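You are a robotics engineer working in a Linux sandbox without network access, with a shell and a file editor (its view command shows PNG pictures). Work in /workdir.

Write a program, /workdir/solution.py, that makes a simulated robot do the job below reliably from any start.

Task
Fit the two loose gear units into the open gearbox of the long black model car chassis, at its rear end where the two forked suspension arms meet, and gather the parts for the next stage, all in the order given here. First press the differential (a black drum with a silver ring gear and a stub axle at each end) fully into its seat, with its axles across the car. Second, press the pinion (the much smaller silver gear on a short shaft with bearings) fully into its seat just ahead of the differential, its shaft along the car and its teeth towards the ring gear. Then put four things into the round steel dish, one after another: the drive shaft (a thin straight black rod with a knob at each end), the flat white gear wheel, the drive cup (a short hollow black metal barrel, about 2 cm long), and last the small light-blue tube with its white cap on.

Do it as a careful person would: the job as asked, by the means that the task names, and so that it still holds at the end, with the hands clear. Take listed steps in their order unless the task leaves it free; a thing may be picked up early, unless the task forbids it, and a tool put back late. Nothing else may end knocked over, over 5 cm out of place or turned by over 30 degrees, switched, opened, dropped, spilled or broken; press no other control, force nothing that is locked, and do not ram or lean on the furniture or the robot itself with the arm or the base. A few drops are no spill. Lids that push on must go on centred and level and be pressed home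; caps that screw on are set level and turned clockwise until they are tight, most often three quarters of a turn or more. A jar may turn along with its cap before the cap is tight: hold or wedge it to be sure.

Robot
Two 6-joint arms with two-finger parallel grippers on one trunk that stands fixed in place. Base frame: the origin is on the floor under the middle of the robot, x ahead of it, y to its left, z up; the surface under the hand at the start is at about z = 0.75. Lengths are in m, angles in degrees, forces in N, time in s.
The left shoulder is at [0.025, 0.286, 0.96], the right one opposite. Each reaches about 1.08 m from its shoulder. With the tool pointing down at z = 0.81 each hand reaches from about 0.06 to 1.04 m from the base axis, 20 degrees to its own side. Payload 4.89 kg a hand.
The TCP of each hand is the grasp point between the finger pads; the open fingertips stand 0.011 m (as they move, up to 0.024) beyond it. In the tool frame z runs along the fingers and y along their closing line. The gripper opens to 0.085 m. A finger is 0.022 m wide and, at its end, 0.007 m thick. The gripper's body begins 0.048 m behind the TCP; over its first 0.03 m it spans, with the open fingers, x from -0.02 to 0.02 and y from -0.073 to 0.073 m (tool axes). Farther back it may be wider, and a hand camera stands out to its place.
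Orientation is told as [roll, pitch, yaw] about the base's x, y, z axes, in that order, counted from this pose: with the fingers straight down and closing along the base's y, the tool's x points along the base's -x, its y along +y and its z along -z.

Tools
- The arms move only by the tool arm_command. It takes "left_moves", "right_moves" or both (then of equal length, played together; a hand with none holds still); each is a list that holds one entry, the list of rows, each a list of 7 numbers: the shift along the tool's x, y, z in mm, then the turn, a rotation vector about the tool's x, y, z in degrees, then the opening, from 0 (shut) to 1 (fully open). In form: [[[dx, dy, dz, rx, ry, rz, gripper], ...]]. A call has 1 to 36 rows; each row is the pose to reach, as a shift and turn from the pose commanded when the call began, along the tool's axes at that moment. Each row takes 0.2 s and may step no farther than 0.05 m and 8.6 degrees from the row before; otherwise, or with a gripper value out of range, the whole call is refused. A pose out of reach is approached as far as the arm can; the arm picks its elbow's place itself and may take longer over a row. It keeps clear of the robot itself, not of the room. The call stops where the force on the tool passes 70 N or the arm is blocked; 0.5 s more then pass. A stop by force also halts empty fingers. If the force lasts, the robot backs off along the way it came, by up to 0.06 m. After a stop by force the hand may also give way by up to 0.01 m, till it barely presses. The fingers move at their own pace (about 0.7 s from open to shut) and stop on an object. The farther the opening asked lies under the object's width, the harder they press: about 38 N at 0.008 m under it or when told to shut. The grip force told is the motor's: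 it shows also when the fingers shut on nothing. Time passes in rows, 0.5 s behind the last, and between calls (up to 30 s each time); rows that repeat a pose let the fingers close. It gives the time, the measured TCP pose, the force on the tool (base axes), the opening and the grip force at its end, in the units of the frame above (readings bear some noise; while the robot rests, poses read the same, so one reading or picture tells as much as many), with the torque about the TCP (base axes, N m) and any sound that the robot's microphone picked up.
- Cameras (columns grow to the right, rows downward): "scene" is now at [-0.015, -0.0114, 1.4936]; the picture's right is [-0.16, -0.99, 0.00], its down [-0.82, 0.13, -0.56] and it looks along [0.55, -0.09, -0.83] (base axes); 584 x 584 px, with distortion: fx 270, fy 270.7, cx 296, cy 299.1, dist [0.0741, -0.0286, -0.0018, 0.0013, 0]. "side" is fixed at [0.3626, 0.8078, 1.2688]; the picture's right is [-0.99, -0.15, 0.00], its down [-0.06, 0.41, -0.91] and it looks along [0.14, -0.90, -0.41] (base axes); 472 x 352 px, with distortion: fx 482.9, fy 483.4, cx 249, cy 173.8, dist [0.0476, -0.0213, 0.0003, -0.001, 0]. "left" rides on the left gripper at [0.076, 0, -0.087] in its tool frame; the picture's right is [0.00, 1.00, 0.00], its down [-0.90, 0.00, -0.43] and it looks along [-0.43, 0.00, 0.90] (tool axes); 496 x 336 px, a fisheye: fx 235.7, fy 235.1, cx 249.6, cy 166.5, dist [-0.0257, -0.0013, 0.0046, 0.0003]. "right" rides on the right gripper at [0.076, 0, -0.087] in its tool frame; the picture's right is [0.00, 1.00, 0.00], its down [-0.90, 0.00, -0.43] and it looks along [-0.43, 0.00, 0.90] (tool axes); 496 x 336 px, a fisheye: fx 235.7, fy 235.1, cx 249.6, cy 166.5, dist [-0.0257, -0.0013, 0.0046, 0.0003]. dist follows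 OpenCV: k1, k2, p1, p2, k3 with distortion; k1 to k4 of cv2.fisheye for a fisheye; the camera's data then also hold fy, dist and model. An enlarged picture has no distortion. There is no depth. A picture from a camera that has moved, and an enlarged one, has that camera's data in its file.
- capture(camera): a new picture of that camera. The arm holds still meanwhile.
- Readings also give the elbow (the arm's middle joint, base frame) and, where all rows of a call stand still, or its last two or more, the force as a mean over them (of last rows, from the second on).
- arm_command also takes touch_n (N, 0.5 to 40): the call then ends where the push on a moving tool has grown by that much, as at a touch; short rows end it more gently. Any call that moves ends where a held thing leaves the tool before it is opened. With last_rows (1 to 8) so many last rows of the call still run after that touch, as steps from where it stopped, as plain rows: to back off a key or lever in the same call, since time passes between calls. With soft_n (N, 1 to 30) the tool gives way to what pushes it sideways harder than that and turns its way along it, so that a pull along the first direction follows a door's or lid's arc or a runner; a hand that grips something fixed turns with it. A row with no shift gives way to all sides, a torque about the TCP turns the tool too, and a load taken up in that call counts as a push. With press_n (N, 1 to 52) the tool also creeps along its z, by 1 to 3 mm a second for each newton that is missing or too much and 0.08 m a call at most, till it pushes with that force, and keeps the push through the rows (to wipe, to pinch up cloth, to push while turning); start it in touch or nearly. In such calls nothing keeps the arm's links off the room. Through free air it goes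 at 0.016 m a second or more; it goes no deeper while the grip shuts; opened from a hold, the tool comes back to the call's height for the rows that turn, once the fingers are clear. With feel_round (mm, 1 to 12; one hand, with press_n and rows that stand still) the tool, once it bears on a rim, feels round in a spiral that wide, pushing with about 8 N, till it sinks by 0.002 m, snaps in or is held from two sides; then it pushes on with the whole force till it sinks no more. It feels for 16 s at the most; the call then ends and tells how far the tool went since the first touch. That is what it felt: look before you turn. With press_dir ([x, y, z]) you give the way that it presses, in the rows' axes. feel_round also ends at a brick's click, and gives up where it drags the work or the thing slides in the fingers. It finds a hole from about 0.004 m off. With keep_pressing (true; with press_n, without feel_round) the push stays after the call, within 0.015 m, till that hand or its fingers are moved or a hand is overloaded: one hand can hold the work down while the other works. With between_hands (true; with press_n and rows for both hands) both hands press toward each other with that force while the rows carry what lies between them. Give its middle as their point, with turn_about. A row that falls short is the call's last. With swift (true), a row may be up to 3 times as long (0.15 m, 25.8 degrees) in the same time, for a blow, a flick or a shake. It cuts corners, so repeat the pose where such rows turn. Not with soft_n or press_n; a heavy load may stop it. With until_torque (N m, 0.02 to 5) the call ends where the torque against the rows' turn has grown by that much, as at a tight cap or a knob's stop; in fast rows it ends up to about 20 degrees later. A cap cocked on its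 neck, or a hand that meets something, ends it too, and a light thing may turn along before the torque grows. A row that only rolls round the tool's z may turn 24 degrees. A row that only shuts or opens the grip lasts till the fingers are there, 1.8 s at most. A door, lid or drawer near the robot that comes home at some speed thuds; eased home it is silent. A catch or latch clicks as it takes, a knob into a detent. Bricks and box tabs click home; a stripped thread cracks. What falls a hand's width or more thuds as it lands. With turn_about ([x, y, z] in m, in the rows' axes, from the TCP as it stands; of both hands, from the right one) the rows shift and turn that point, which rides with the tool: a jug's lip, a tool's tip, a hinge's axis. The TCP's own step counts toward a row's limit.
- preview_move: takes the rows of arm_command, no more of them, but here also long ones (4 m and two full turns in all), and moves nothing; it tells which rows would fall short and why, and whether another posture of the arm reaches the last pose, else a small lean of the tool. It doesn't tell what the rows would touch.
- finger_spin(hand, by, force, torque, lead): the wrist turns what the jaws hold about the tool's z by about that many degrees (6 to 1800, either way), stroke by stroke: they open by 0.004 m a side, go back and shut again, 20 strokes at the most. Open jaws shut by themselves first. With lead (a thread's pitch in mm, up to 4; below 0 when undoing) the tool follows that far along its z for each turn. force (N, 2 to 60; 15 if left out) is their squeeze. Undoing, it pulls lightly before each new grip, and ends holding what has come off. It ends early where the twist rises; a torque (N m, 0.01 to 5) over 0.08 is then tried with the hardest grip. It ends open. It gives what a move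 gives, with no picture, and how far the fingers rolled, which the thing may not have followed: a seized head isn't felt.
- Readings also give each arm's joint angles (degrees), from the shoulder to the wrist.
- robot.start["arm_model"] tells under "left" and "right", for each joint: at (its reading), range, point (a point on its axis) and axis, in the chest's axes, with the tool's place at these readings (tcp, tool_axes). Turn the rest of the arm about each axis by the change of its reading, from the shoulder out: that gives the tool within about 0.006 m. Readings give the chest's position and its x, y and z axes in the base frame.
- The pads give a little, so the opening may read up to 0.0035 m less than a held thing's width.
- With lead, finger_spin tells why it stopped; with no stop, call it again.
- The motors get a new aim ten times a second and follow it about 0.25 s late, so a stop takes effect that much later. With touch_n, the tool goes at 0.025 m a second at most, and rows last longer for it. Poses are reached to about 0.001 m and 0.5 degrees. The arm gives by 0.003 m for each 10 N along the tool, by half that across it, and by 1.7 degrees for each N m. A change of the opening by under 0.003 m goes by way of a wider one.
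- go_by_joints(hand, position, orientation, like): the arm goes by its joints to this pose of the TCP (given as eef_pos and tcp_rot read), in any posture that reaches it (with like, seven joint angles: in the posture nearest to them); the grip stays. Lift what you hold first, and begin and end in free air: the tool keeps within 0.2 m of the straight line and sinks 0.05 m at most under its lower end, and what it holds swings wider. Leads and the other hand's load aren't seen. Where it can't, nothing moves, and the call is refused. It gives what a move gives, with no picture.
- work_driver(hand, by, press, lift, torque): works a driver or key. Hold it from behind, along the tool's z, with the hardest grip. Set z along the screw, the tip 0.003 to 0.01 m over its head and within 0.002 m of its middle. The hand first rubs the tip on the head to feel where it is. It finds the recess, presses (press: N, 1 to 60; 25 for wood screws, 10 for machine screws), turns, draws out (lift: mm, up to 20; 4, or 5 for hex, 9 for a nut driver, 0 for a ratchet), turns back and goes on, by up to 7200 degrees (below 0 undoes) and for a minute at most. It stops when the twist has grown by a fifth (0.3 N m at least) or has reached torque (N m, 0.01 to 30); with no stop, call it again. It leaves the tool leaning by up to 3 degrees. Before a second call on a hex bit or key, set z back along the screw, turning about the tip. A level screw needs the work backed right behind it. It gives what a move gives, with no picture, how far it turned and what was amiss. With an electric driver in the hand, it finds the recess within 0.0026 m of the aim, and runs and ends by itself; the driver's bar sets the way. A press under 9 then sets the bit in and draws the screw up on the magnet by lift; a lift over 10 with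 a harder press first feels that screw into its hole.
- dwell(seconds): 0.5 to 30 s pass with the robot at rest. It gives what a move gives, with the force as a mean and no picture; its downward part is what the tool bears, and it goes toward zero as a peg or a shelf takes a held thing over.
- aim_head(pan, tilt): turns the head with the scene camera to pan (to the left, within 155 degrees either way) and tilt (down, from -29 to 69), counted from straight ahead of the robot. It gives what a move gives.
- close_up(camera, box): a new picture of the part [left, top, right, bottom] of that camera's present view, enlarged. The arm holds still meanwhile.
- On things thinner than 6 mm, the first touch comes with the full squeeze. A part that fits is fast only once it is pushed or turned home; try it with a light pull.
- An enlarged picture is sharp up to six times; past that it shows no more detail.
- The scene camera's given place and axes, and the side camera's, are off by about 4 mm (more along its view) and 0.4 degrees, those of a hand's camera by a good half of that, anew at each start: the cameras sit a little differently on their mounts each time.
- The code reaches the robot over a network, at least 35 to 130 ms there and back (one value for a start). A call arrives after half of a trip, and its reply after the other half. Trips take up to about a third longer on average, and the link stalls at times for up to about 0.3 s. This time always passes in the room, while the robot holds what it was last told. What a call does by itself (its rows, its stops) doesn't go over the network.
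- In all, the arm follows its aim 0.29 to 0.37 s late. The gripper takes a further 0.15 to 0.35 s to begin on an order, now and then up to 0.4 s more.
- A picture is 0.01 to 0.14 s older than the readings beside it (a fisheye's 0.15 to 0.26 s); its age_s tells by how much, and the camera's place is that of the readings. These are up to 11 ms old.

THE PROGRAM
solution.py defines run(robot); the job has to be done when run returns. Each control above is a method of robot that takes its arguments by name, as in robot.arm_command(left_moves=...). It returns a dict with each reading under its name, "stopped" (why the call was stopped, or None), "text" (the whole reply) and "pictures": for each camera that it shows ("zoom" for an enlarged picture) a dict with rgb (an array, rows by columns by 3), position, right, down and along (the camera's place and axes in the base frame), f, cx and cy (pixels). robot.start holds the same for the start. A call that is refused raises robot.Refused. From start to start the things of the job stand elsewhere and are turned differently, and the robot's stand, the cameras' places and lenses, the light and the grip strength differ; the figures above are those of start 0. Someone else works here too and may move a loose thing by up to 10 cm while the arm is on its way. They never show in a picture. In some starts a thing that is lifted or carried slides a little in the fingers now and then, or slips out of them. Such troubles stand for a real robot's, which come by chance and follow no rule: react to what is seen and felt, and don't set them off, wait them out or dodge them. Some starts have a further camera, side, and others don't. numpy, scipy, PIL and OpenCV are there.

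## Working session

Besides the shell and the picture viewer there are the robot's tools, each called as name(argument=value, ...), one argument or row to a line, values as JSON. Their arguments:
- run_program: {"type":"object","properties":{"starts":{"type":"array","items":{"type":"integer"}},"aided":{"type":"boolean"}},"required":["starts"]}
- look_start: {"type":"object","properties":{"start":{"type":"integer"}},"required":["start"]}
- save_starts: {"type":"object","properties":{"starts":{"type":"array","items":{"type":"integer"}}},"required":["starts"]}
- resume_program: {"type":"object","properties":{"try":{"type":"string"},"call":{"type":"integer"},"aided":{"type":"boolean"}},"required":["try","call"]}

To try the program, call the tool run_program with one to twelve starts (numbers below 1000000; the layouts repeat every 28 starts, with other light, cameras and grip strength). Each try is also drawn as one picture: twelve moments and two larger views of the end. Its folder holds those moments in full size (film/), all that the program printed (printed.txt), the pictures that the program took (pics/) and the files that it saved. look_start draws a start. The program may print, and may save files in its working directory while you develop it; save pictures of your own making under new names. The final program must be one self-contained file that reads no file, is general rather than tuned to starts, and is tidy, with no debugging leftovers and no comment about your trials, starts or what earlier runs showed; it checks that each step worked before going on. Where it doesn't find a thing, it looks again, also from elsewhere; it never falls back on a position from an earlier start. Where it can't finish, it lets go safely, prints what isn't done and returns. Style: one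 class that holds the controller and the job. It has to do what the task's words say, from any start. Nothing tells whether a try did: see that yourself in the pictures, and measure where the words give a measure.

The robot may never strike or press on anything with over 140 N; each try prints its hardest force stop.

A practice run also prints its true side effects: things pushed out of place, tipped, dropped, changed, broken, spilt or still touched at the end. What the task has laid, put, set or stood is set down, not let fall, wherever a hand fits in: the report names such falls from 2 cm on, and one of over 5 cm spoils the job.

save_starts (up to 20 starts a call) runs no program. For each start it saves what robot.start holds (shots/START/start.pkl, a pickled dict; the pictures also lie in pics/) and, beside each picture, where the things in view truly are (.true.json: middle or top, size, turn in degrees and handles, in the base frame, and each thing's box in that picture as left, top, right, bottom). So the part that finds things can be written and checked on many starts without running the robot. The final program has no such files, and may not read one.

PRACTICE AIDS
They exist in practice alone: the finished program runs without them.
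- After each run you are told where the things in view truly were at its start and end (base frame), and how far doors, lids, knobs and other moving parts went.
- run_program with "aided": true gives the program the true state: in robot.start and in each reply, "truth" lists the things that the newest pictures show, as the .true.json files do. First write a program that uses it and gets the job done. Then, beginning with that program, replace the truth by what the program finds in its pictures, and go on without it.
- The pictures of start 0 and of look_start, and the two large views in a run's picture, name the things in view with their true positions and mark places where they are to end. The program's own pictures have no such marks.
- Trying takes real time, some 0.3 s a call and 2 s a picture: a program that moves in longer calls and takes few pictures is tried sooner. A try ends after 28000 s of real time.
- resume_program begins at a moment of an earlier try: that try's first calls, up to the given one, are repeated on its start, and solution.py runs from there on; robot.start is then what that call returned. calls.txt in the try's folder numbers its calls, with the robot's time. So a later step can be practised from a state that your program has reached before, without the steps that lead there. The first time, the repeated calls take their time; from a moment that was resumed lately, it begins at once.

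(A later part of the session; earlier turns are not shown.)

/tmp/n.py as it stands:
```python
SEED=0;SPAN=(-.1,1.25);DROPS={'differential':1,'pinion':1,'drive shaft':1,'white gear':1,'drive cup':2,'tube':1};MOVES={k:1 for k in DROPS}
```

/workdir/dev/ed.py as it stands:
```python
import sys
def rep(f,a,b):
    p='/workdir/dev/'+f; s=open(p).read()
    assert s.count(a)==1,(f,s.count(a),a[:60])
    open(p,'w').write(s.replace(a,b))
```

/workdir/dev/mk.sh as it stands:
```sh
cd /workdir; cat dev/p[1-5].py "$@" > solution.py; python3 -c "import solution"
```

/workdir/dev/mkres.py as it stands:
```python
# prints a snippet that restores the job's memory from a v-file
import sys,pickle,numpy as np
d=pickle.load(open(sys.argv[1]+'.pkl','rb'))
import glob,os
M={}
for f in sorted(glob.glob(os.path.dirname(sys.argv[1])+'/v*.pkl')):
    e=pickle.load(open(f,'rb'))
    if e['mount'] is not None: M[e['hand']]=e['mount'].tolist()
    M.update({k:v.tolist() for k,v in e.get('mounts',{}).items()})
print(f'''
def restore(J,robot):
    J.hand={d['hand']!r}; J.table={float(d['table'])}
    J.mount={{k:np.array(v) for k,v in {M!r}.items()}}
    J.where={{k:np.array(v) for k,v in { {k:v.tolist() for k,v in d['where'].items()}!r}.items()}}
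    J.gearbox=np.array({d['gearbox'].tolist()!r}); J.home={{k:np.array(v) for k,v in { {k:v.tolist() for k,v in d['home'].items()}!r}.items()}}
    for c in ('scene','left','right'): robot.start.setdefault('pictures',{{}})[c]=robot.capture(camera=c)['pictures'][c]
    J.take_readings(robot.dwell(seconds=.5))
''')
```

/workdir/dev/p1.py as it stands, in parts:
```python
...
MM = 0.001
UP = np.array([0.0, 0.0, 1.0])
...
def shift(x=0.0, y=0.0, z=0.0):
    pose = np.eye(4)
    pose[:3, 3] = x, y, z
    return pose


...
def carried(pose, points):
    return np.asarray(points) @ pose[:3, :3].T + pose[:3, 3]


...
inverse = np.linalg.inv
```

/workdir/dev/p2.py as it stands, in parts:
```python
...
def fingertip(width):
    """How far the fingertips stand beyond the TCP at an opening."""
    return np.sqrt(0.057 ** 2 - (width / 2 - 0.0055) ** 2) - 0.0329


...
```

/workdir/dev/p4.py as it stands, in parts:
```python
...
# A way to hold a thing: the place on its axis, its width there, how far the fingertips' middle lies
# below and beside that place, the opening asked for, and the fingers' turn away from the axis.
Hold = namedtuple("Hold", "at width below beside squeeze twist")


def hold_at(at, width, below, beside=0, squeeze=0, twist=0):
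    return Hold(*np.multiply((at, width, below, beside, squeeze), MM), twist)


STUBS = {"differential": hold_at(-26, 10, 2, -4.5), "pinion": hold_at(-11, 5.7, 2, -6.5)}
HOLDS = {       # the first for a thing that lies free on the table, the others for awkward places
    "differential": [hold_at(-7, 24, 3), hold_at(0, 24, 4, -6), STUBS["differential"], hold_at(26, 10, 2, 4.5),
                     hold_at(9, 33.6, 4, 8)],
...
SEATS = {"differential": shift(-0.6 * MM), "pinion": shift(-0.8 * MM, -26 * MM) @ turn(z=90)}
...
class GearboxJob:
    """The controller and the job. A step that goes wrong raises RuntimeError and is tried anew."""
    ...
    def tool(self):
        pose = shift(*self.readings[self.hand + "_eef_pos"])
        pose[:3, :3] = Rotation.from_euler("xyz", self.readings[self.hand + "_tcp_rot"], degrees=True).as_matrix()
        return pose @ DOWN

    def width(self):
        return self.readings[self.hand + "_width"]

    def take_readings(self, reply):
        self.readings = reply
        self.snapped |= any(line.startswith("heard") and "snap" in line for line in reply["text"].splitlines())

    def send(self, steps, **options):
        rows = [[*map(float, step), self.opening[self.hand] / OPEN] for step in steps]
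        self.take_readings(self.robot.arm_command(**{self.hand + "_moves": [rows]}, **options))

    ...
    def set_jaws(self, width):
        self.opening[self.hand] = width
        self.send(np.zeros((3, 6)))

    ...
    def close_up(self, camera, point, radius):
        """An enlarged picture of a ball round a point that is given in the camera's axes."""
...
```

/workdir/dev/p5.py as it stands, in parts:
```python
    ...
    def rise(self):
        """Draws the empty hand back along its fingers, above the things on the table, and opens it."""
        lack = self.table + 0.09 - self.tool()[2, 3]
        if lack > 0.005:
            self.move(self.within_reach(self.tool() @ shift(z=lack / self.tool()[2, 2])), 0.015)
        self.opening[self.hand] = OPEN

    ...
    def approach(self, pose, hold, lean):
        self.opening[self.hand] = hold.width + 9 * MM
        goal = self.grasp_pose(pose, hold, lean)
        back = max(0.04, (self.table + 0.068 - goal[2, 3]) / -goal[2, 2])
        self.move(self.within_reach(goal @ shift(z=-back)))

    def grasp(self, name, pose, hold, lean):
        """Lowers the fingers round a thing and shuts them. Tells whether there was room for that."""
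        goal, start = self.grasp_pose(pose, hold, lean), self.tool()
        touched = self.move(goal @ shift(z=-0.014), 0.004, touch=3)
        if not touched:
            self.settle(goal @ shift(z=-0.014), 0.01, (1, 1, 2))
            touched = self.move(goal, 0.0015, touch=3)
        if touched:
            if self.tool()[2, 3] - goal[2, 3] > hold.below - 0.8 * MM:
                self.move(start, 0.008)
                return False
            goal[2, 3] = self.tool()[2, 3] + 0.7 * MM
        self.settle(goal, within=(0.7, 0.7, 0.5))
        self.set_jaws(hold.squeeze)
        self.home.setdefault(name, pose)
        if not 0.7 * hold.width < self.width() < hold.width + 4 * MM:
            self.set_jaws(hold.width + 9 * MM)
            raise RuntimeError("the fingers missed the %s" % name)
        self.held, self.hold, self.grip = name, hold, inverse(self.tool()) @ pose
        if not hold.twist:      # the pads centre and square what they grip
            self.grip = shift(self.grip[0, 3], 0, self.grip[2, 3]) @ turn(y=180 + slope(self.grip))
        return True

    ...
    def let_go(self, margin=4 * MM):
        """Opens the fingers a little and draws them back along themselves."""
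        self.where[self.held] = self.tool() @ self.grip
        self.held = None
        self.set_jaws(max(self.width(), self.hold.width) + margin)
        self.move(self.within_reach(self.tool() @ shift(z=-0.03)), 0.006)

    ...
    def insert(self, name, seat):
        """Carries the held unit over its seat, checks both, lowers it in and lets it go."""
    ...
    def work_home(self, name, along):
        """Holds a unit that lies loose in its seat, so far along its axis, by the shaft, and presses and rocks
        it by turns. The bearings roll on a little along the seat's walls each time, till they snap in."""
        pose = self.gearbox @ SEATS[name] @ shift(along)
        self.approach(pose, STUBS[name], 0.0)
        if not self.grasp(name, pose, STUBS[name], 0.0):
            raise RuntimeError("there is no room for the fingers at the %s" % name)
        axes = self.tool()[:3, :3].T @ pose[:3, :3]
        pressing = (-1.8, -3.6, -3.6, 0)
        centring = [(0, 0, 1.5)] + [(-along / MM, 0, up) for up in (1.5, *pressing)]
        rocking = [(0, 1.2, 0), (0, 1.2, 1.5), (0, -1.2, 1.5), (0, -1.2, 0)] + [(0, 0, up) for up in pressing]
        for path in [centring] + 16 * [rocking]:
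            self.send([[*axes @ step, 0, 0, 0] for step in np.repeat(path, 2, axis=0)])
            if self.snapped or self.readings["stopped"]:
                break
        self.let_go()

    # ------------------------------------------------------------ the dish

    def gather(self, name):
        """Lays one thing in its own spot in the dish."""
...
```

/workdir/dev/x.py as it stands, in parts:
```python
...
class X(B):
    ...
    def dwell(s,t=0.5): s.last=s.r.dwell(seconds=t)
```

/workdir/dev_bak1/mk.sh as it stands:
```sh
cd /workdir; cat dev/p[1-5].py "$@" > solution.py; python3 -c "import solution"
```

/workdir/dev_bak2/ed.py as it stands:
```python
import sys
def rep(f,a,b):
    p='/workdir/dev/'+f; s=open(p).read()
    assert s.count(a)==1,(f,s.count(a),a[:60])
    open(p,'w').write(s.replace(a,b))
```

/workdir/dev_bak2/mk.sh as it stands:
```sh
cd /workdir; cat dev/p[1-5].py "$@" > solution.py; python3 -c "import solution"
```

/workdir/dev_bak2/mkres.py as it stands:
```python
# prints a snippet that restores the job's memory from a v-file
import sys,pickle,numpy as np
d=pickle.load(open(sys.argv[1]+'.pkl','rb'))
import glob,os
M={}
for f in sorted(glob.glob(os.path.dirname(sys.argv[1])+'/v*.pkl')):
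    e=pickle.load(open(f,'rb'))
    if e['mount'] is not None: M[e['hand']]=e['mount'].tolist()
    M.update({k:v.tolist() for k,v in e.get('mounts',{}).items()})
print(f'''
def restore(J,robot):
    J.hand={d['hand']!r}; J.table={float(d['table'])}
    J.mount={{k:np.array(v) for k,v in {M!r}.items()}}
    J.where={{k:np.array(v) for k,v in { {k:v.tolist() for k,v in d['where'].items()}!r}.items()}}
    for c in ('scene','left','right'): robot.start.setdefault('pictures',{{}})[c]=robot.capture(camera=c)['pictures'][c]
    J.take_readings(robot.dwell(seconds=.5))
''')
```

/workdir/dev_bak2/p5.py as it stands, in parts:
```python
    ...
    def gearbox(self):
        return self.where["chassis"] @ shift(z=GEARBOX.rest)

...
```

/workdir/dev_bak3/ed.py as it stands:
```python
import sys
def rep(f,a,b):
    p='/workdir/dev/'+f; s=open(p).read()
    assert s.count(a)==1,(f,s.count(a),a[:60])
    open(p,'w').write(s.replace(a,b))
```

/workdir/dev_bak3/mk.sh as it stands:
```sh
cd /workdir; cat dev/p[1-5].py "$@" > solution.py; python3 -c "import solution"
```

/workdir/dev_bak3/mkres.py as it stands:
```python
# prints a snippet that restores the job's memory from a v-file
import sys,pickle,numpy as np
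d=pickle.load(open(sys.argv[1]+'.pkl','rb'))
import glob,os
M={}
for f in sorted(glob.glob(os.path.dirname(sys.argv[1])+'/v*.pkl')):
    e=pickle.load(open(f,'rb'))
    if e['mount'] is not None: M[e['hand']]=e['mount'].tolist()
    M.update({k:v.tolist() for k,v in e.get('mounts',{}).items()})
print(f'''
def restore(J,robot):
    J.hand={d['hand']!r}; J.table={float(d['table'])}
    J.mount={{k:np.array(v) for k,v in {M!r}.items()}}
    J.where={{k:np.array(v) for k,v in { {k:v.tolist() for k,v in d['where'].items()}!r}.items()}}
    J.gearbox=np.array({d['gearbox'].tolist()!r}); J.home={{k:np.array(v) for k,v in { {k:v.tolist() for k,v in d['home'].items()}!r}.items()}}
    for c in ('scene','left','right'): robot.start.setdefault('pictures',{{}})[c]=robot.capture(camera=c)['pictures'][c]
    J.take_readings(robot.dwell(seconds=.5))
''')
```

```bash
cd /workdir; cat > /tmp/e.py <<'E'
import sys; sys.path.insert(0,'dev')
from ed import rep
rep('p4.py','''# below and beside that place, the opening asked for, and the fingers' turn away from the axis.
Hold = namedtuple("Hold", "at width below beside squeeze twist")


def hold_at(at, width, below, beside=0, squeeze=0, twist=0):
    return Hold(*np.multiply((at, width, below, beside, squeeze), MM), twist)


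STUBS = {"differential": hold_at(-26, 10, 2, -4.5), "pinion": hold_at(-11, 5.7, 2, -6.5)}
''','''# below and beside that place, the open fingers' play, the opening asked for to grip, and the fingers'
# turn away from the axis.
Hold = namedtuple("Hold", "at width below beside play squeeze twist")


def hold_at(at, width, below, beside=0, play=9, squeeze=0, twist=0):
    return Hold(*np.multiply((at, width, below, beside, play, squeeze), MM), twist)


STUBS = {"differential": hold_at(-26, 10, 2, -5, 5), "pinion": hold_at(-11, 5.7, 2, -6.5, 6)}
''')
rep('p4.py','hold_at(26, 10, 2, 4.5)','hold_at(26, 10, 2, 5, 5)')
rep('p5.py','self.opening[self.hand] = hold.width + 9 * MM','self.opening[self.hand] = hold.width + hold.play')
rep('p5.py','self.set_jaws(hold.width + 9 * MM)','self.set_jaws(hold.width + hold.play)')
E
python3 /tmp/e.py; cat > dev/e_roll2.py <<'E'

def run(robot):
    J=GearboxJob(robot); restore(J,robot); log=open('log.txt','w')
    name=NAME
    def T(tag):
        o=robot.close_up(camera=J.hand,box=[150,120,350,320]); t={x['name']:x for x in o['truth']}
        u=t.get({'pinion':'pinion in its bearings'}.get(name,name),{}); c=t.get({'pinion':'pinion shaft'}.get(name,'crown gear'),{}); ch=t.get('model car chassis',{})
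        print(tag,np.round(carried(inverse(J.gearbox),carried(J.tool(),fingertip(0)*UP))*1000,1),J.width(),u.get('centre'),u.get('tilt'),c.get('now'),ch.get('centre'),'SNAP'*J.snapped,'stop'*bool(J.readings['stopped']),file=log,flush=True)
    pose=J.gearbox@SEATS[name]
    J.approach(pose,STUBS[name],0.0); print(J.grasp(name,pose,STUBS[name],0.0),file=log); T('shut')
    axes=J.tool()[:3,:3].T@pose[:3,:3]
    for a,h,lo in PARS:
        path=[(0,a,lo),(0,a,h),(0,-a,h),(0,-a,lo)]+[(0,0,up) for up in (-1.8,0)]
        for k in range(2):
            J.send([[*axes@s,0,0,0] for s in np.repeat(path,2,axis=0)]); T(f'{a} {h} {lo}')
        if J.snapped: break
    J.let_go(); T('free')
E
python3 dev/mkres.py runs/024_start25/v31 > /tmp/r.py; echo "NAME='differential';PARS=[(1.2,1.5,0),(1.2,2.2,0),(1.7,1.5,0),(1.7,2.2,0),(1.2,3,0),(2.2,2.2,0)]" > /tmp/n.py; sh dev/mk.sh /tmp/r.py /tmp/n.py dev/e_roll2.py
```

```text
(no output)
```

resume_program(
  try="024_start25",
  call=149,
  aided=true,
)

```text
start 25: the program ran to its end; ended at 302 s after 35 calls; force stops 0; side effects: none; picture: runs/025_start25/film.png
truly, at the start (base frame, m): model car chassis middle [0.893, -0.221, 0.766], turned -179.0 degrees; drive shaft middle [0.399, -0.255, 0.753], turned 164.0 degrees; steel parts dish middle [0.463, -0.053, 0.76], turned -63.0 degrees; spur gear middle [0.351, -0.202, 0.752], turned -134.0 degrees; drive cup middle [0.804, 0.082, 0.756], turned 47.0 degrees; thread lock tube middle [0.729, 0.188, 0.756], turned 39.0 degrees; model rear wing middle [0.74, -0.45, 0.781], turned -6.0 degrees; hub carrier middle [0.568, -0.514, 0.766], turned -70.0 degrees; tester switch middle [0.64, -0.59, 0.78], slid to 0.0 (shut 0.0, open 0.01); tester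 knob middle [0.67, -0.595, 0.782], turned to 45.0 degrees (shut 0.0, open 135.0); nine volt battery middle [0.719, -0.579, 0.778], turned -90.0 degrees; hub carrier middle [0.567, -0.562, 0.766], turned -120.0 degrees; gearbox cover middle [0.738, -0.232, 0.761], turned 176.0 degrees; servo tester middle [0.681, -0.595, 0.763], turned -90.0 degrees; servo plug middle [0.72, -0.615, 0.779], turned -90.0 degrees; small screwdriver middle [0.635, 0.264, 0.758], turned 7.0 degrees
truly, at the end (base frame, m): model car chassis middle [0.892, -0.221, 0.766], turned -179.0 degrees; drive shaft middle [0.399, -0.255, 0.753], turned 164.0 degrees; steel parts dish middle [0.463, -0.053, 0.76], turned -63.0 degrees; spur gear middle [0.351, -0.202, 0.752], turned -134.0 degrees; drive cup middle [0.804, 0.082, 0.756], turned 47.0 degrees; thread lock tube middle [0.729, 0.188, 0.756], turned 39.0 degrees; right suspension arm middle [0.84, -0.032, 0.779], turned to -0.0 degrees (shut 0.0, open 22.0); differential middle [0.891, -0.035, 0.782], turned -179.0 degrees; crown gear middle [0.894, -0.035, 0.782], turned to -392.9 degrees (shut 0.0, open 360.0); left suspension arm middle [0.936, -0.031, 0.777], turned to -0.0 degrees (shut 0.0, open 22.0); black screw middle [0.753, -0.053, 0.752], turned 130.0 degrees; black screw middle [0.75, -0.067, 0.752], turned 176.0 degrees; black screw middle [0.75, -0.09, 0.752], turned 176.0 degrees; black screw middle [0.75, -0.115, 0.752], turned 176.0 degrees; 2 mm black hex key middle [0.7, 0.025, 0.751], turned -102.0 degrees; gearbox cover middle [0.738, -0.232, 0.761], turned 176.0 degrees
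truly, parts that move: tester switch slides from 0 (shut) to 10 (open) mm: 0 at the start, 0 to 0 on the way, 0 at the end; tester knob turns from 0 (shut) to 135 (open) degrees: 45 at the start, 45 to 45 on the way, 45 at the end; parts scale tare button slides from 0 (shut) to 2 (open) mm: -0 at the start, -0 to -0 on the way, -0 at the end; shock absorber rod slides from 0 (shut) to 11 (open) mm: -0 at the start, -0 to -0 on the way, -0 at the end; right suspension arm turns from 0 (shut) to 22 (open) degrees: -0 at the start, -0 to -0 on the way, -0 at the end; left suspension arm turns from 0 (shut) to 22 (open) degrees: -0 at the start, -0 to -0 on the way, -0 at the end; crown gear turns from 0 (shut) to 360 (open) degrees: -0 at the start, -392.9 to 3 on the way, -392.9 at the end; pinion shaft turns from 0 (shut) to 360 (open) degrees: -0 at the start, -0 to -0 on the way, -0 at the end
```

```bash
cd /workdir; cat runs/025_*/log.txt
```

```text
True
shut [-32.    0.1  -2. ] 0.0094 [0.89, -0.035, 0.782] 30 0.4 [0.893, -0.221, 0.766]  
1.2 1.5 0 [-32.   -0.2  -1.9] 0.0094 [0.89, -0.035, 0.782] 14 -44.6 [0.892, -0.221, 0.766]  
1.2 1.5 0 [-32.   -0.7  -1.8] 0.0094 [0.89, -0.036, 0.782] 45 -75.9 [0.893, -0.222, 0.766]  
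1.2 2.2 0 [-32.5  -0.   -2.2] 0.0094 [0.89, -0.035, 0.782] 90 -120.9 [0.893, -0.221, 0.766]  
1.2 2.2 0 [-32.6  -0.3  -2. ] 0.0094 [0.89, -0.035, 0.782] 133 -164.1 [0.893, -0.221, 0.766]  
1.7 1.5 0 [-31.6  -0.4  -1.8] 0.0094 [0.89, -0.035, 0.782] 156 -187.6 [0.893, -0.222, 0.766]  
1.7 1.5 0 [-31.6  -0.8  -1.8] 0.0094 [0.89, -0.036, 0.782] 173 -218.7 [0.893, -0.222, 0.766]  
1.7 2.2 0 [-32.   -0.4  -1.3] 0.0094 [0.89, -0.035, 0.782] 140 -251.6 [0.893, -0.222, 0.766]  
1.7 2.2 0 [-31.6  -1.   -1.9] 0.0094 [0.891, -0.036, 0.782] 112 -279.4 [0.893, -0.222, 0.766]  
1.2 3 0 [-31.7  -0.5  -2. ] 0.0094 [0.89, -0.035, 0.782] 56 -335.5 [0.893, -0.221, 0.766]  
1.2 3 0 [-31.6  -0.7  -1.7] 0.0094 [0.891, -0.036, 0.782] 0 -392.8 [0.892, -0.222, 0.766] SNAP 
free [-31.9   0.1  28.2] 0.0138 [0.891, -0.035, 0.782] 0 -392.9 [0.892, -0.221, 0.766] SNAP 
```

```bash
cd /workdir; cat > /tmp/e.py <<'E'
import sys; sys.path.insert(0,'dev')
from ed import rep
rep('p5.py','pose = self.gearbox @ SEATS[name] @ shift(along)','pose = self.gearbox @ SEATS[name] @ shift(min(along, 0))')
E
python3 /tmp/e.py; cat > dev/e_pull.py <<'E'

def run(robot):
    J=GearboxJob(robot); restore(J,robot); log=open('log.txt','w')
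    def F(tag):
        J.take_readings(robot.dwell(seconds=2)); print(tag,np.round(J.tool()[2,3]*1000,1),J.readings[J.hand+'_wrist_force'],J.snapped,file=log,flush=True)
    lg=J.let_go
    def pull(*a):
        for k in range(2):
            for dz in (0,2,2,2,-1,-2,-3):
                if dz: J.send([[0,0,-dz,0,0,0]]*2)
                F(f'{J.held} {dz}')
        lg(*a)
    for name in SEATS:
        pose=J.gearbox@SEATS[name]
        J.approach(pose,STUBS[name],0.0); print(J.grasp(name,pose,STUBS[name],0.0),file=log); pull(); J.rise()
    J.let_go=pull
    J.work_home('pinion',0.0)
E
grep -E "look" runs/024_start21/log.txt | awk '$1>360 && $1<370'; grep -E " 36[67]\.[0-9] s" runs/024_start21/calls.txt
```

```text
 361.5   look v42 trace truth [0.892, -0.061, 0.782] -180.0 30
 367.1   look v43 trace truth [0.892, -0.061, 0.782] -180.0 30
 367.1 FOUND pinion looks 3 [892.3 -61.5 782.1] 90 0 truth [0.892, -0.061, 0.782] -180.0 30
212 366.0 s arm_command
213 367.1 s dwell
214 367.2 s close_up
```

```bash
cd /workdir; python3 dev/mkres.py runs/024_start21/v43 > /tmp/r.py; sh dev/mk.sh /tmp/r.py dev/e_pull.py
```

```text
(no output)
```

resume_program(
  try="024_start21",
  call=214,
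)

```text
start 21: the program ran to its end; ended at 652 s after 130 calls; force stops 0; side effects: pinion bearings tipped; picture: runs/026_start21/film.png
truly, at the start (base frame, m): model car chassis middle [0.893, -0.221, 0.766], turned -179.0 degrees; drive shaft middle [0.494, -0.151, 0.753], turned -4.0 degrees; steel parts dish middle [0.49, -0.038, 0.76], turned -106.0 degrees; spur gear middle [0.398, -0.238, 0.752], turned 108.0 degrees; drive cup middle [0.804, 0.082, 0.756], turned 47.0 degrees; thread lock tube middle [0.729, 0.188, 0.756], turned 39.0 degrees; small screwdriver middle [0.635, 0.264, 0.758], turned 7.0 degrees; 3 mm silver hex key middle [0.612, 0.309, 0.751], turned -10.0 degrees; differential middle [0.614, -0.1, 0.764], turned 180.0 degrees; crown gear middle [0.617, -0.1, 0.765], turned to -0.0 degrees (shut 0.0, open 360.0); wheel nut middle [0.565, -0.515, 0.78], turned -70.0 degrees; art brush middle [0.665, 0.38, 0.755], turned 2.0 degrees; hub carrier middle [0.568, -0.514, 0.766], turned -70.0 degrees; gearbox cover middle [0.738, -0.232, 0.761], turned 176.0 degrees; art brush middle [0.65, 0.408, 0.755], turned -1.0 degrees; wheel nut middle [0.565, -0.56, 0.78], turned -120.0 degrees
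truly, at the end (base frame, m): model car chassis middle [0.893, -0.221, 0.766], turned -179.0 degrees; drive shaft middle [0.494, -0.151, 0.753], turned -4.0 degrees; steel parts dish middle [0.49, -0.038, 0.76], turned -106.0 degrees; spur gear middle [0.398, -0.238, 0.752], turned 108.0 degrees; drive cup middle [0.804, 0.082, 0.756], turned 47.0 degrees; thread lock tube middle [0.729, 0.188, 0.756], turned 39.0 degrees; pinion in its bearings middle [0.892, -0.061, 0.782], turned 1.0 degrees; pinion shaft middle [0.892, -0.06, 0.782], turned to -517.9 degrees (shut 0.0, open 360.0); differential middle [0.893, -0.035, 0.782], turned -179.0 degrees; crown gear middle [0.896, -0.035, 0.782], turned to 2.5 degrees (shut 0.0, open 360.0); left suspension arm middle [0.938, -0.031, 0.777], turned to -0.0 degrees (shut 0.0, open 22.0); right suspension arm middle [0.842, -0.031, 0.779], turned to -0.0 degrees (shut 0.0, open 22.0); black screw middle [0.75, -0.09, 0.752], turned 176.0 degrees; black screw middle [0.75, -0.115, 0.752], turned 176.0 degrees; black screw middle [0.737, -0.073, 0.752], turned -135.0 degrees; gearbox cover middle [0.738, -0.232, 0.761], turned 176.0 degrees
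truly, parts that move: crown gear turns from 0 (shut) to 360 (open) degrees: -0 at the start, -0.6 to 2.8 on the way, 2.5 at the end; parts scale tare button slides from 0 (shut) to 2 (open) mm: -0 at the start, -0 to -0 on the way, -0 at the end; shock absorber rod slides from 0 (shut) to 11 (open) mm: -0 at the start, -0 to -0 on the way, -0 at the end; tester switch slides from 0 (shut) to 10 (open) mm: 0 at the start, 0 to 0 on the way, 0 at the end; right suspension arm turns from 0 (shut) to 22 (open) degrees: -0 at the start, -0 to -0 on the way, -0 at the end; left suspension arm turns from 0 (shut) to 22 (open) degrees: -0 at the start, -0 to -0 on the way, -0 at the end; pinion shaft turns from 0 (shut) to 360 (open) degrees: 0.3 at the start, -518.4 to 4.7 on the way, -517.9 at the end
```

```bash
cd /workdir; cat runs/026_*/log.txt
```

```text
True
differential 0 804.1 [-0.9, -0.6, 1.1] False
differential 2 805.3 [0.9, -0.4, -3.0] False
differential 2 807.0 [0.5, -0.8, -3.3] False
differential 2 808.7 [0.1, -0.3, -2.3] False
differential -1 807.7 [0.4, 0.1, -2.9] False
differential -2 805.5 [-0.7, 0.2, -3.5] False
differential -3 804.3 [0.3, 1.1, 1.6] False
differential 0 804.3 [0.8, 0.9, 2.5] False
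differential 2 805.2 [0.4, 0.0, -2.8] False
differential 2 806.7 [-0.6, 0.5, -4.2] False
differential 2 808.7 [0.0, -0.5, -2.6] False
differential -1 807.7 [-0.3, 0.4, -4.3] False
differential -2 805.9 [-0.1, -0.2, -2.1] False
differential -3 804.2 [0.1, 1.0, 1.4] False
True
pinion 0 804.3 [-0.2, 0.1, 0.0] False
pinion 2 806.4 [-0.5, 1.1, -0.1] False
pinion 2 808.4 [0.2, 0.3, 0.7] False
pinion 2 810.2 [-0.1, -0.2, -0.4] False
pinion -1 809.2 [0.2, 0.0, 0.0] False
pinion -2 807.2 [0.9, 1.1, -0.2] False
pinion -3 804.1 [0.1, -0.6, -1.0] False
pinion 0 804.1 [-0.4, 0.6, 0.5] False
pinion 2 805.8 [0.6, 0.1, -0.1] False
pinion 2 808.7 [0.4, 0.2, 0.0] False
pinion 2 810.5 [0.3, -0.4, -0.7] False
pinion -1 809.5 [0.7, 0.1, 0.4] False
pinion -2 806.7 [0.7, 0.8, 0.6] False
pinion -3 804.3 [-1.1, 0.2, 0.4] False
pinion 0 803.0 [0.4, -0.2, 0.2] False
pinion 2 805.9 [0.0, -0.8, -0.5] False
pinion 2 807.6 [0.1, -0.5, 0.2] False
pinion 2 808.7 [0.1, 0.2, 0.3] False
pinion -1 808.7 [-0.5, 0.2, -0.4] False
pinion -2 806.5 [0.3, -1.0, -0.2] False
pinion -3 803.9 [0.3, -0.6, -0.8] False
pinion 0 803.9 [0.1, 0.4, -0.2] False
pinion 2 805.9 [0.6, -0.7, -0.5] False
pinion 2 807.8 [-0.2, -0.3, -0.1] False
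pinion 2 809.7 [-0.5, -0.3, 0.4] False
pinion -1 808.6 [0.3, 0.3, 0.0] False
pinion -2 807.2 [-0.6, 0.2, -0.6] False
pinion -3 803.5 [0.2, -0.3, 0.1] False
```

```bash
cd /workdir; python3 - <<'E'
s=open('dev/e_roll2.py').read()
a=s.index('    for a,h,lo in PARS')
s=s[:a]+'''    for k in range(N):
        path=[(0,A,0),(0,A,H),(0,-A,H),(0,-A,0)]+[(0,0,up) for up in (-P/2,-P,-P)]
        J.send([[*axes@s,0,0,0] for s in np.repeat(path,2,axis=0)]); T(f'{k} {J.readings[J.hand+"_wrist_force"]}')
        J.send([[*axes@(0,0,P),0,0,0]]*2)
        if J.snapped: break
    J.let_go(); T('free')
'''
s=s.replace("ch.get('centre'),","c.get('axis'),")
open('dev/e_roll3.py','w').write(s)
E
echo "NAME='pinion';N=26;A=1.2;H=1.5;P=3.6" > /tmp/n.py; sh dev/mk.sh /tmp/r.py /tmp/n.py dev/e_roll3.py
```

```text
(no output)
```

resume_program(
  try="024_start21",
  call=214,
  aided=true,
)

```text
start 21: the program ran to its end; ended at 445 s after 51 calls; force stops 0; side effects: none; picture: runs/027_start21/film.png
truly, at the start (base frame, m): model car chassis middle [0.893, -0.221, 0.766], turned -179.0 degrees; drive shaft middle [0.494, -0.151, 0.753], turned -4.0 degrees; steel parts dish middle [0.49, -0.038, 0.76], turned -106.0 degrees; spur gear middle [0.398, -0.238, 0.752], turned 108.0 degrees; drive cup middle [0.804, 0.082, 0.756], turned 47.0 degrees; thread lock tube middle [0.729, 0.188, 0.756], turned 39.0 degrees; small screwdriver middle [0.635, 0.264, 0.758], turned 7.0 degrees; 3 mm silver hex key middle [0.612, 0.309, 0.751], turned -10.0 degrees; differential middle [0.614, -0.1, 0.764], turned 180.0 degrees; crown gear middle [0.617, -0.1, 0.765], turned to -0.0 degrees (shut 0.0, open 360.0); wheel nut middle [0.565, -0.515, 0.78], turned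 -70.0 degrees; art brush middle [0.665, 0.38, 0.755], turned 2.0 degrees; hub carrier middle [0.568, -0.514, 0.766], turned -70.0 degrees; gearbox cover middle [0.738, -0.232, 0.761], turned 176.0 degrees; art brush middle [0.65, 0.408, 0.755], turned -1.0 degrees; wheel nut middle [0.565, -0.56, 0.78], turned -120.0 degrees
truly, at the end (base frame, m): model car chassis middle [0.894, -0.22, 0.766], turned -179.0 degrees; drive shaft middle [0.494, -0.151, 0.753], turned -4.0 degrees; steel parts dish middle [0.49, -0.038, 0.76], turned -106.0 degrees; spur gear middle [0.398, -0.238, 0.752], turned 108.0 degrees; drive cup middle [0.804, 0.082, 0.756], turned 47.0 degrees; thread lock tube middle [0.729, 0.188, 0.756], turned 39.0 degrees; pinion in its bearings middle [0.893, -0.061, 0.782], turned -179.0 degrees; pinion shaft middle [0.893, -0.06, 0.782], turned to -496.3 degrees (shut 0.0, open 360.0); crown gear middle [0.897, -0.034, 0.782], turned to -53.2 degrees (shut 0.0, open 360.0); right suspension arm middle [0.843, -0.031, 0.779], turned to -0.0 degrees (shut 0.0, open 22.0); left suspension arm middle [0.939, -0.031, 0.777], turned to -0.0 degrees (shut 0.0, open 22.0); black screw middle [0.75, -0.09, 0.752], turned 176.0 degrees; black screw middle [0.75, -0.115, 0.752], turned 176.0 degrees; black screw middle [0.737, -0.073, 0.752], turned -135.0 degrees; gearbox cover middle [0.738, -0.232, 0.761], turned 176.0 degrees; 2 mm black hex key middle [0.7, 0.025, 0.751], turned -102.0 degrees
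truly, parts that move: crown gear turns from 0 (shut) to 360 (open) degrees: -0 at the start, -54.4 to 0.5 on the way, -53.2 at the end; pinion shaft turns from 0 (shut) to 360 (open) degrees: 0.3 at the start, -499.8 to 0.3 on the way, -496.3 at the end; right suspension arm turns from 0 (shut) to 22 (open) degrees: -0 at the start, -0 to -0 on the way, -0 at the end; left suspension arm turns from 0 (shut) to 22 (open) degrees: -0 at the start, -0 to -0 on the way, -0 at the end
```

```bash
cd /workdir; cat runs/027_*/log.txt
```

```text
True
shut [ -0.7 -43.6  -1.4] 0.0058 [0.892, -0.061, 0.782] 30 0.3 [0.02, -1.0, 0.0]  
0 [-1.6, -2.4, 6.1] [  0.1 -43.4  -1.5] 0.0058 [0.893, -0.061, 0.782] 58 -28.1 [0.02, -1.0, 0.0]  
1 [0.3, -0.8, 4.6] [ -0.3 -43.7  -1.4] 0.0058 [0.893, -0.062, 0.782] 98 -67.3 [0.02, -1.0, -0.01]  
2 [-1.3, -0.7, 4.9] [ -0.3 -43.6  -1.3] 0.0058 [0.893, -0.062, 0.782] 130 -100.2 [0.02, -1.0, -0.01]  
3 [-0.3, 1.1, 4.2] [ -0.6 -43.3  -1.5] 0.0058 [0.892, -0.061, 0.782] 151 -120.6 [0.02, -1.0, -0.01]  
4 [0.5, -0.8, 5.5] [  0.4 -43.8  -1.5] 0.0058 [0.893, -0.062, 0.782] 179 -150.9 [0.02, -1.0, -0.01]  
5 [0.3, -0.2, 6.3] [  0.3 -43.6  -1.5] 0.0058 [0.893, -0.062, 0.782] 149 -180.7 [0.02, -1.0, -0.01]  
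6 [1.0, -0.7, 4.7] [ -0.5 -43.4  -1.6] 0.0058 [0.893, -0.061, 0.782] 119 -210.8 [0.02, -1.0, -0.01]  
7 [-0.8, 0.2, 4.7] [  0.6 -43.8  -1.5] 0.0058 [0.893, -0.062, 0.782] 91 -239.1 [0.02, -1.0, -0.01]  
8 [-0.1, 0.4, 4.8] [ -0.1 -43.1  -1.4] 0.0058 [0.893, -0.061, 0.782] 59 -271.8 [0.02, -1.0, -0.01]  
9 [-0.1, -0.4, 4.7] [  0.  -43.3  -1.4] 0.0058 [0.893, -0.061, 0.782] 28 -302.3 [0.02, -1.0, -0.01]  
10 [-0.1, -0.7, 13.0] [  0.4 -43.4   2.4] 0.0 [0.893, -0.061, 0.782] 0 -499.8 [0.02, -1.0, -0.01] SNAP 
free [ -0.9 -43.   28.7] 0.0099 [0.893, -0.061, 0.782] 0 -496.3 [0.02, -1.0, 0.0] SNAP 
```

```bash
cd /workdir; python3 - <<'E'
s=open('dev/p5.py').read()
a=s.index('        axes = self.tool()[:3, :3].T @ pose'); b=s.index('    # ------------------------------------------------------------ the dish')
s=s[:a]+'''        rest = self.gearbox @ SEATS[name] @ shift(min(-along, 0)) @ inverse(pose) @ self.tool()
        self.move(shift(z=1.5 * MM) @ rest, 0.0005)
        rocking = np.repeat([(1.2, 0), (1.2, -1.5), (-1.2, -1.5), (-1.2, 0), (0, 0)], 2, axis=0)
        for _ in range(18):
            self.move(shift(z=-0.009) @ rest, 0.001, touch=8)
            if self.snapped or self.width() < 0.7 * self.hold.width:
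                break
            self.send([[0, across, down, 0, 0, 0] for across, down in rocking])
        else:
            self.snapped |= self.resists_pull()
        self.let_go()

    def resists_pull(self):
        """Lifts the held unit a little and tells whether the chassis hangs on it."""
        start = self.tool()
        self.move(shift(z=3 * MM) @ start, 0.001)
        load = -np.mean([self.robot.dwell(seconds=2)[self.hand + "_wrist_force"][2] for _ in range(5)])
        self.move(start, 0.001)
        return load > 2

'''+s[b:]
open('dev/p5.py','w').write(s)
E
cat > dev/e_wh.py <<'E'

def run(robot):
    J=GearboxJob(robot); restore(J,robot); log=open('log.txt','w')
    name=NAME
    def T(tag):
        o=robot.close_up(camera=J.hand,box=[150,120,350,320]); t={x['name']:x for x in o['truth']}
        u=t.get({'pinion':'pinion in its bearings'}.get(name,name),{}); c=t.get({'pinion':'pinion shaft'}.get(name,'crown gear'),{}); ch=t.get('model car chassis',{})
        print(tag,np.round(carried(inverse(J.gearbox),carried(J.tool(),fingertip(0)*UP))*1000,1),J.width(),J.readings[J.hand+'_wrist_force'],u.get('centre'),u.get('tilt'),c.get('now'),'SNAP'*J.snapped,'stop'*bool(J.readings['stopped']),file=log,flush=True)
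    mv=J.move
    def move(*a,**k):
        o=mv(*a,**k)
        if k.get('touch')==8: T(J.readings['time'])
        return o
    J.move=move
    J.work_home(name,ALONG); T('end')
E
echo "NAME='pinion';ALONG=-.0005" > /tmp/n.py; sh dev/mk.sh /tmp/r.py /tmp/n.py dev/e_wh.py
```

```text
(no output)
```

resume_program(
  try="024_start21",
  call=214,
  aided=true,
)

```text
start 21: the program crashed; ended at 488 s after 75 calls; force stops 0; side effects: pinion bearings tipped; picture: runs/028_start21/film.png
truly, at the start (base frame, m): model car chassis middle [0.893, -0.221, 0.766], turned -179.0 degrees; drive shaft middle [0.494, -0.151, 0.753], turned -4.0 degrees; steel parts dish middle [0.49, -0.038, 0.76], turned -106.0 degrees; spur gear middle [0.398, -0.238, 0.752], turned 108.0 degrees; drive cup middle [0.804, 0.082, 0.756], turned 47.0 degrees; thread lock tube middle [0.729, 0.188, 0.756], turned 39.0 degrees; small screwdriver middle [0.635, 0.264, 0.758], turned 7.0 degrees; 3 mm silver hex key middle [0.612, 0.309, 0.751], turned -10.0 degrees; differential middle [0.614, -0.1, 0.764], turned 180.0 degrees; crown gear middle [0.617, -0.1, 0.765], turned to -0.0 degrees (shut 0.0, open 360.0); wheel nut middle [0.565, -0.515, 0.78], turned -70.0 degrees; art brush middle [0.665, 0.38, 0.755], turned 2.0 degrees; hub carrier middle [0.568, -0.514, 0.766], turned -70.0 degrees; gearbox cover middle [0.738, -0.232, 0.761], turned 176.0 degrees; art brush middle [0.65, 0.408, 0.755], turned -1.0 degrees; wheel nut middle [0.565, -0.56, 0.78], turned -120.0 degrees
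truly, at the end (base frame, m): model car chassis middle [0.894, -0.22, 0.766], turned -179.0 degrees; drive shaft middle [0.494, -0.151, 0.753], turned -4.0 degrees; steel parts dish middle [0.49, -0.038, 0.76], turned -106.0 degrees; spur gear middle [0.398, -0.238, 0.752], turned 108.0 degrees; drive cup middle [0.804, 0.082, 0.756], turned 47.0 degrees; thread lock tube middle [0.729, 0.188, 0.756], turned 39.0 degrees; pinion in its bearings middle [0.892, -0.053, 0.781], turned -134.0 degrees; pinion shaft middle [0.892, -0.052, 0.781], turned to -28.1 degrees (shut 0.0, open 360.0); crown gear middle [0.896, -0.034, 0.782], turned to 14.4 degrees (shut 0.0, open 360.0); left suspension arm middle [0.938, -0.03, 0.777], turned to -0.0 degrees (shut 0.0, open 22.0); right suspension arm middle [0.842, -0.03, 0.779], turned to -0.0 degrees (shut 0.0, open 22.0); black screw middle [0.75, -0.09, 0.752], turned 176.0 degrees; black screw middle [0.75, -0.115, 0.752], turned 176.0 degrees; black screw middle [0.737, -0.073, 0.752], turned -135.0 degrees; gearbox cover middle [0.738, -0.232, 0.761], turned 176.0 degrees; 2 mm black hex key middle [0.7, 0.025, 0.751], turned -102.0 degrees
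truly, parts that move: crown gear turns from 0 (shut) to 360 (open) degrees: -0 at the start, -0 to 14.4 on the way, 14.4 at the end; pinion shaft turns from 0 (shut) to 360 (open) degrees: 0.3 at the start, -38.6 to 0.3 on the way, -28.1 at the end; right suspension arm turns from 0 (shut) to 22 (open) degrees: -0 at the start, -0 to -0 on the way, -0 at the end; left suspension arm turns from 0 (shut) to 22 (open) degrees: -0 at the start, -0 to -0 on the way, -0 at the end; grub screw turns from 0 (shut) to 400 (open) degrees: -0 at the start, -0 to -0 on the way, -0 at the end
Traceback (most recent call last):
  File "solution.py", line 966, in run
    J.work_home(name,ALONG); T('end')
                             ~^^^^^^^
  File "solution.py", line 959, in T
    print(tag,np.round(carried(inverse(J.gearbox),carried(J.tool(),fingertip(0)*UP))*1000,1),J.width(),J.readings[J.hand+'_wrist_force'],u.get('centre'),u.get('tilt'),c.get('now'),'SNAP'*J.snapped,'stop'*bool(J.readings['stopped']),file=log,flush=True)
                                                                                                                                                                                    ~~~~~~^~~~~~~~~~
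TypeError: can't multiply sequence by non-int of type 'numpy.bool'
```

```bash
cd /workdir; cat runs/028_*/log.txt
```

```text
385.2 [ -0.9 -43.2  -2.1] 0.0056 [-0.2, -0.6, 1.6] [0.892, -0.061, 0.782] 30 0.3  stop
390.2 [ -1.  -43.3  -2.3] 0.0056 [-0.9, -0.1, 1.1] [0.892, -0.061, 0.782] 59 -29.0  stop
396.0 [ -0.3 -44.4  -5.9] 0.0059 [-0.2, -1.2, 1.3] [0.893, -0.063, 0.783] 62 -28.1  stop
401.0 [ -0.6 -43.8  -6. ] 0.0059 [1.1, -0.4, 1.3] [0.893, -0.062, 0.783] 63 -28.8  stop
405.9 [ -0.2 -43.4  -5.9] 0.0059 [-0.1, 0.0, 0.5] [0.893, -0.062, 0.783] 61 -26.3  stop
410.8 [ -0.3 -43.5  -6. ] 0.0059 [-0.6, 0.3, 1.0] [0.893, -0.062, 0.783] 61 -25.8  stop
415.8 [ -0.4 -43.3  -6. ] 0.0059 [0.5, 0.3, 1.2] [0.893, -0.062, 0.783] 62 -27.9  stop
420.8 [ -0.  -43.3  -6.4] 0.0059 [2.6, 0.2, 9.4] [0.893, -0.062, 0.782] 64 -29.8  
425.9 [ -1.3 -43.1  -7.2] 0.006 [0.7, 0.2, 13.8] [0.892, -0.062, 0.782] 61 -26.1  
430.6 [ -0.6 -43.6  -9.6] 0.0054 [0.9, -2.2, 15.8] [0.893, -0.062, 0.783] 63 -26.1  
434.9 [ -0.7 -43.  -10.1] 0.0054 [-0.3, 0.5, 13.1] [0.892, -0.061, 0.783] 63 -26.4  
439.1 [ -1.2 -43.  -11.2] 0.0054 [2.2, -0.5, 13.0] [0.892, -0.061, 0.783] 65 -28.7  
443.4 [ -1.4 -43.1 -11.3] 0.0054 [-0.4, 1.0, 12.8] [0.892, -0.061, 0.783] 65 -28.3  
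447.7 [ -1.5 -43.2 -11.2] 0.0054 [0.6, -1.2, 10.7] [0.892, -0.061, 0.783] 65 -27.9  
452.0 [ -1.2 -43.8 -11.2] 0.0054 [0.1, 0.9, 9.3] [0.892, -0.062, 0.783] 65 -27.8  
456.3 [ -1.4 -43.2 -11.4] 0.0054 [-0.7, 0.4, 9.4] [0.892, -0.061, 0.783] 65 -27.2  
460.5 [ -1.4 -43.6 -11.4] 0.0054 [-1.2, 0.8, 9.4] [0.892, -0.062, 0.783] 65 -27.3  
464.8 [ -1.1 -43.6 -11.1] 0.0054 [0.8, -0.7, 8.4] [0.892, -0.062, 0.783] 64 -26.9  
```

```bash
cd /workdir; python3 - <<'E'
s=open('dev/p5.py').read()
a=s.index('        rest = self.gearbox @ SEATS[name] @ shift(min(-along'); b=s.index('    def resists_pull')
s=s[:a]+'''        axes = self.tool()[:3, :3].T @ pose[:3, :3]
        pressing = (-1.8, -3.6, -3.6, 0)        # a harder push on the shaft would lever the unit out
        centring = [(0, 0, 1.5)] + [(-along / MM, 0, up) for up in (1.5, *pressing)]
        rocking = [(0, 1.2, 0), (0, 1.2, 1.4), (0, -1.2, 1.4), (0, -1.2, 0)] + [(0, 0, up) for up in pressing]
        for path in [centring] + 16 * [rocking]:
            self.send([[*axes @ step, 0, 0, 0] for step in np.repeat(path, 2, axis=0)])
            if self.snapped or self.readings["stopped"] or self.width() < 0.7 * self.hold.width:
                break
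        else:
            self.snapped |= self.resists_pull()
        self.let_go()

'''+s[b:]
s=s.replace("        return load > 2\n","        return bool(load > 2)\n")
open('dev/p5.py','w').write(s)
E
sh dev/mk.sh dev/dbg.py
```

```text
(no output)
```

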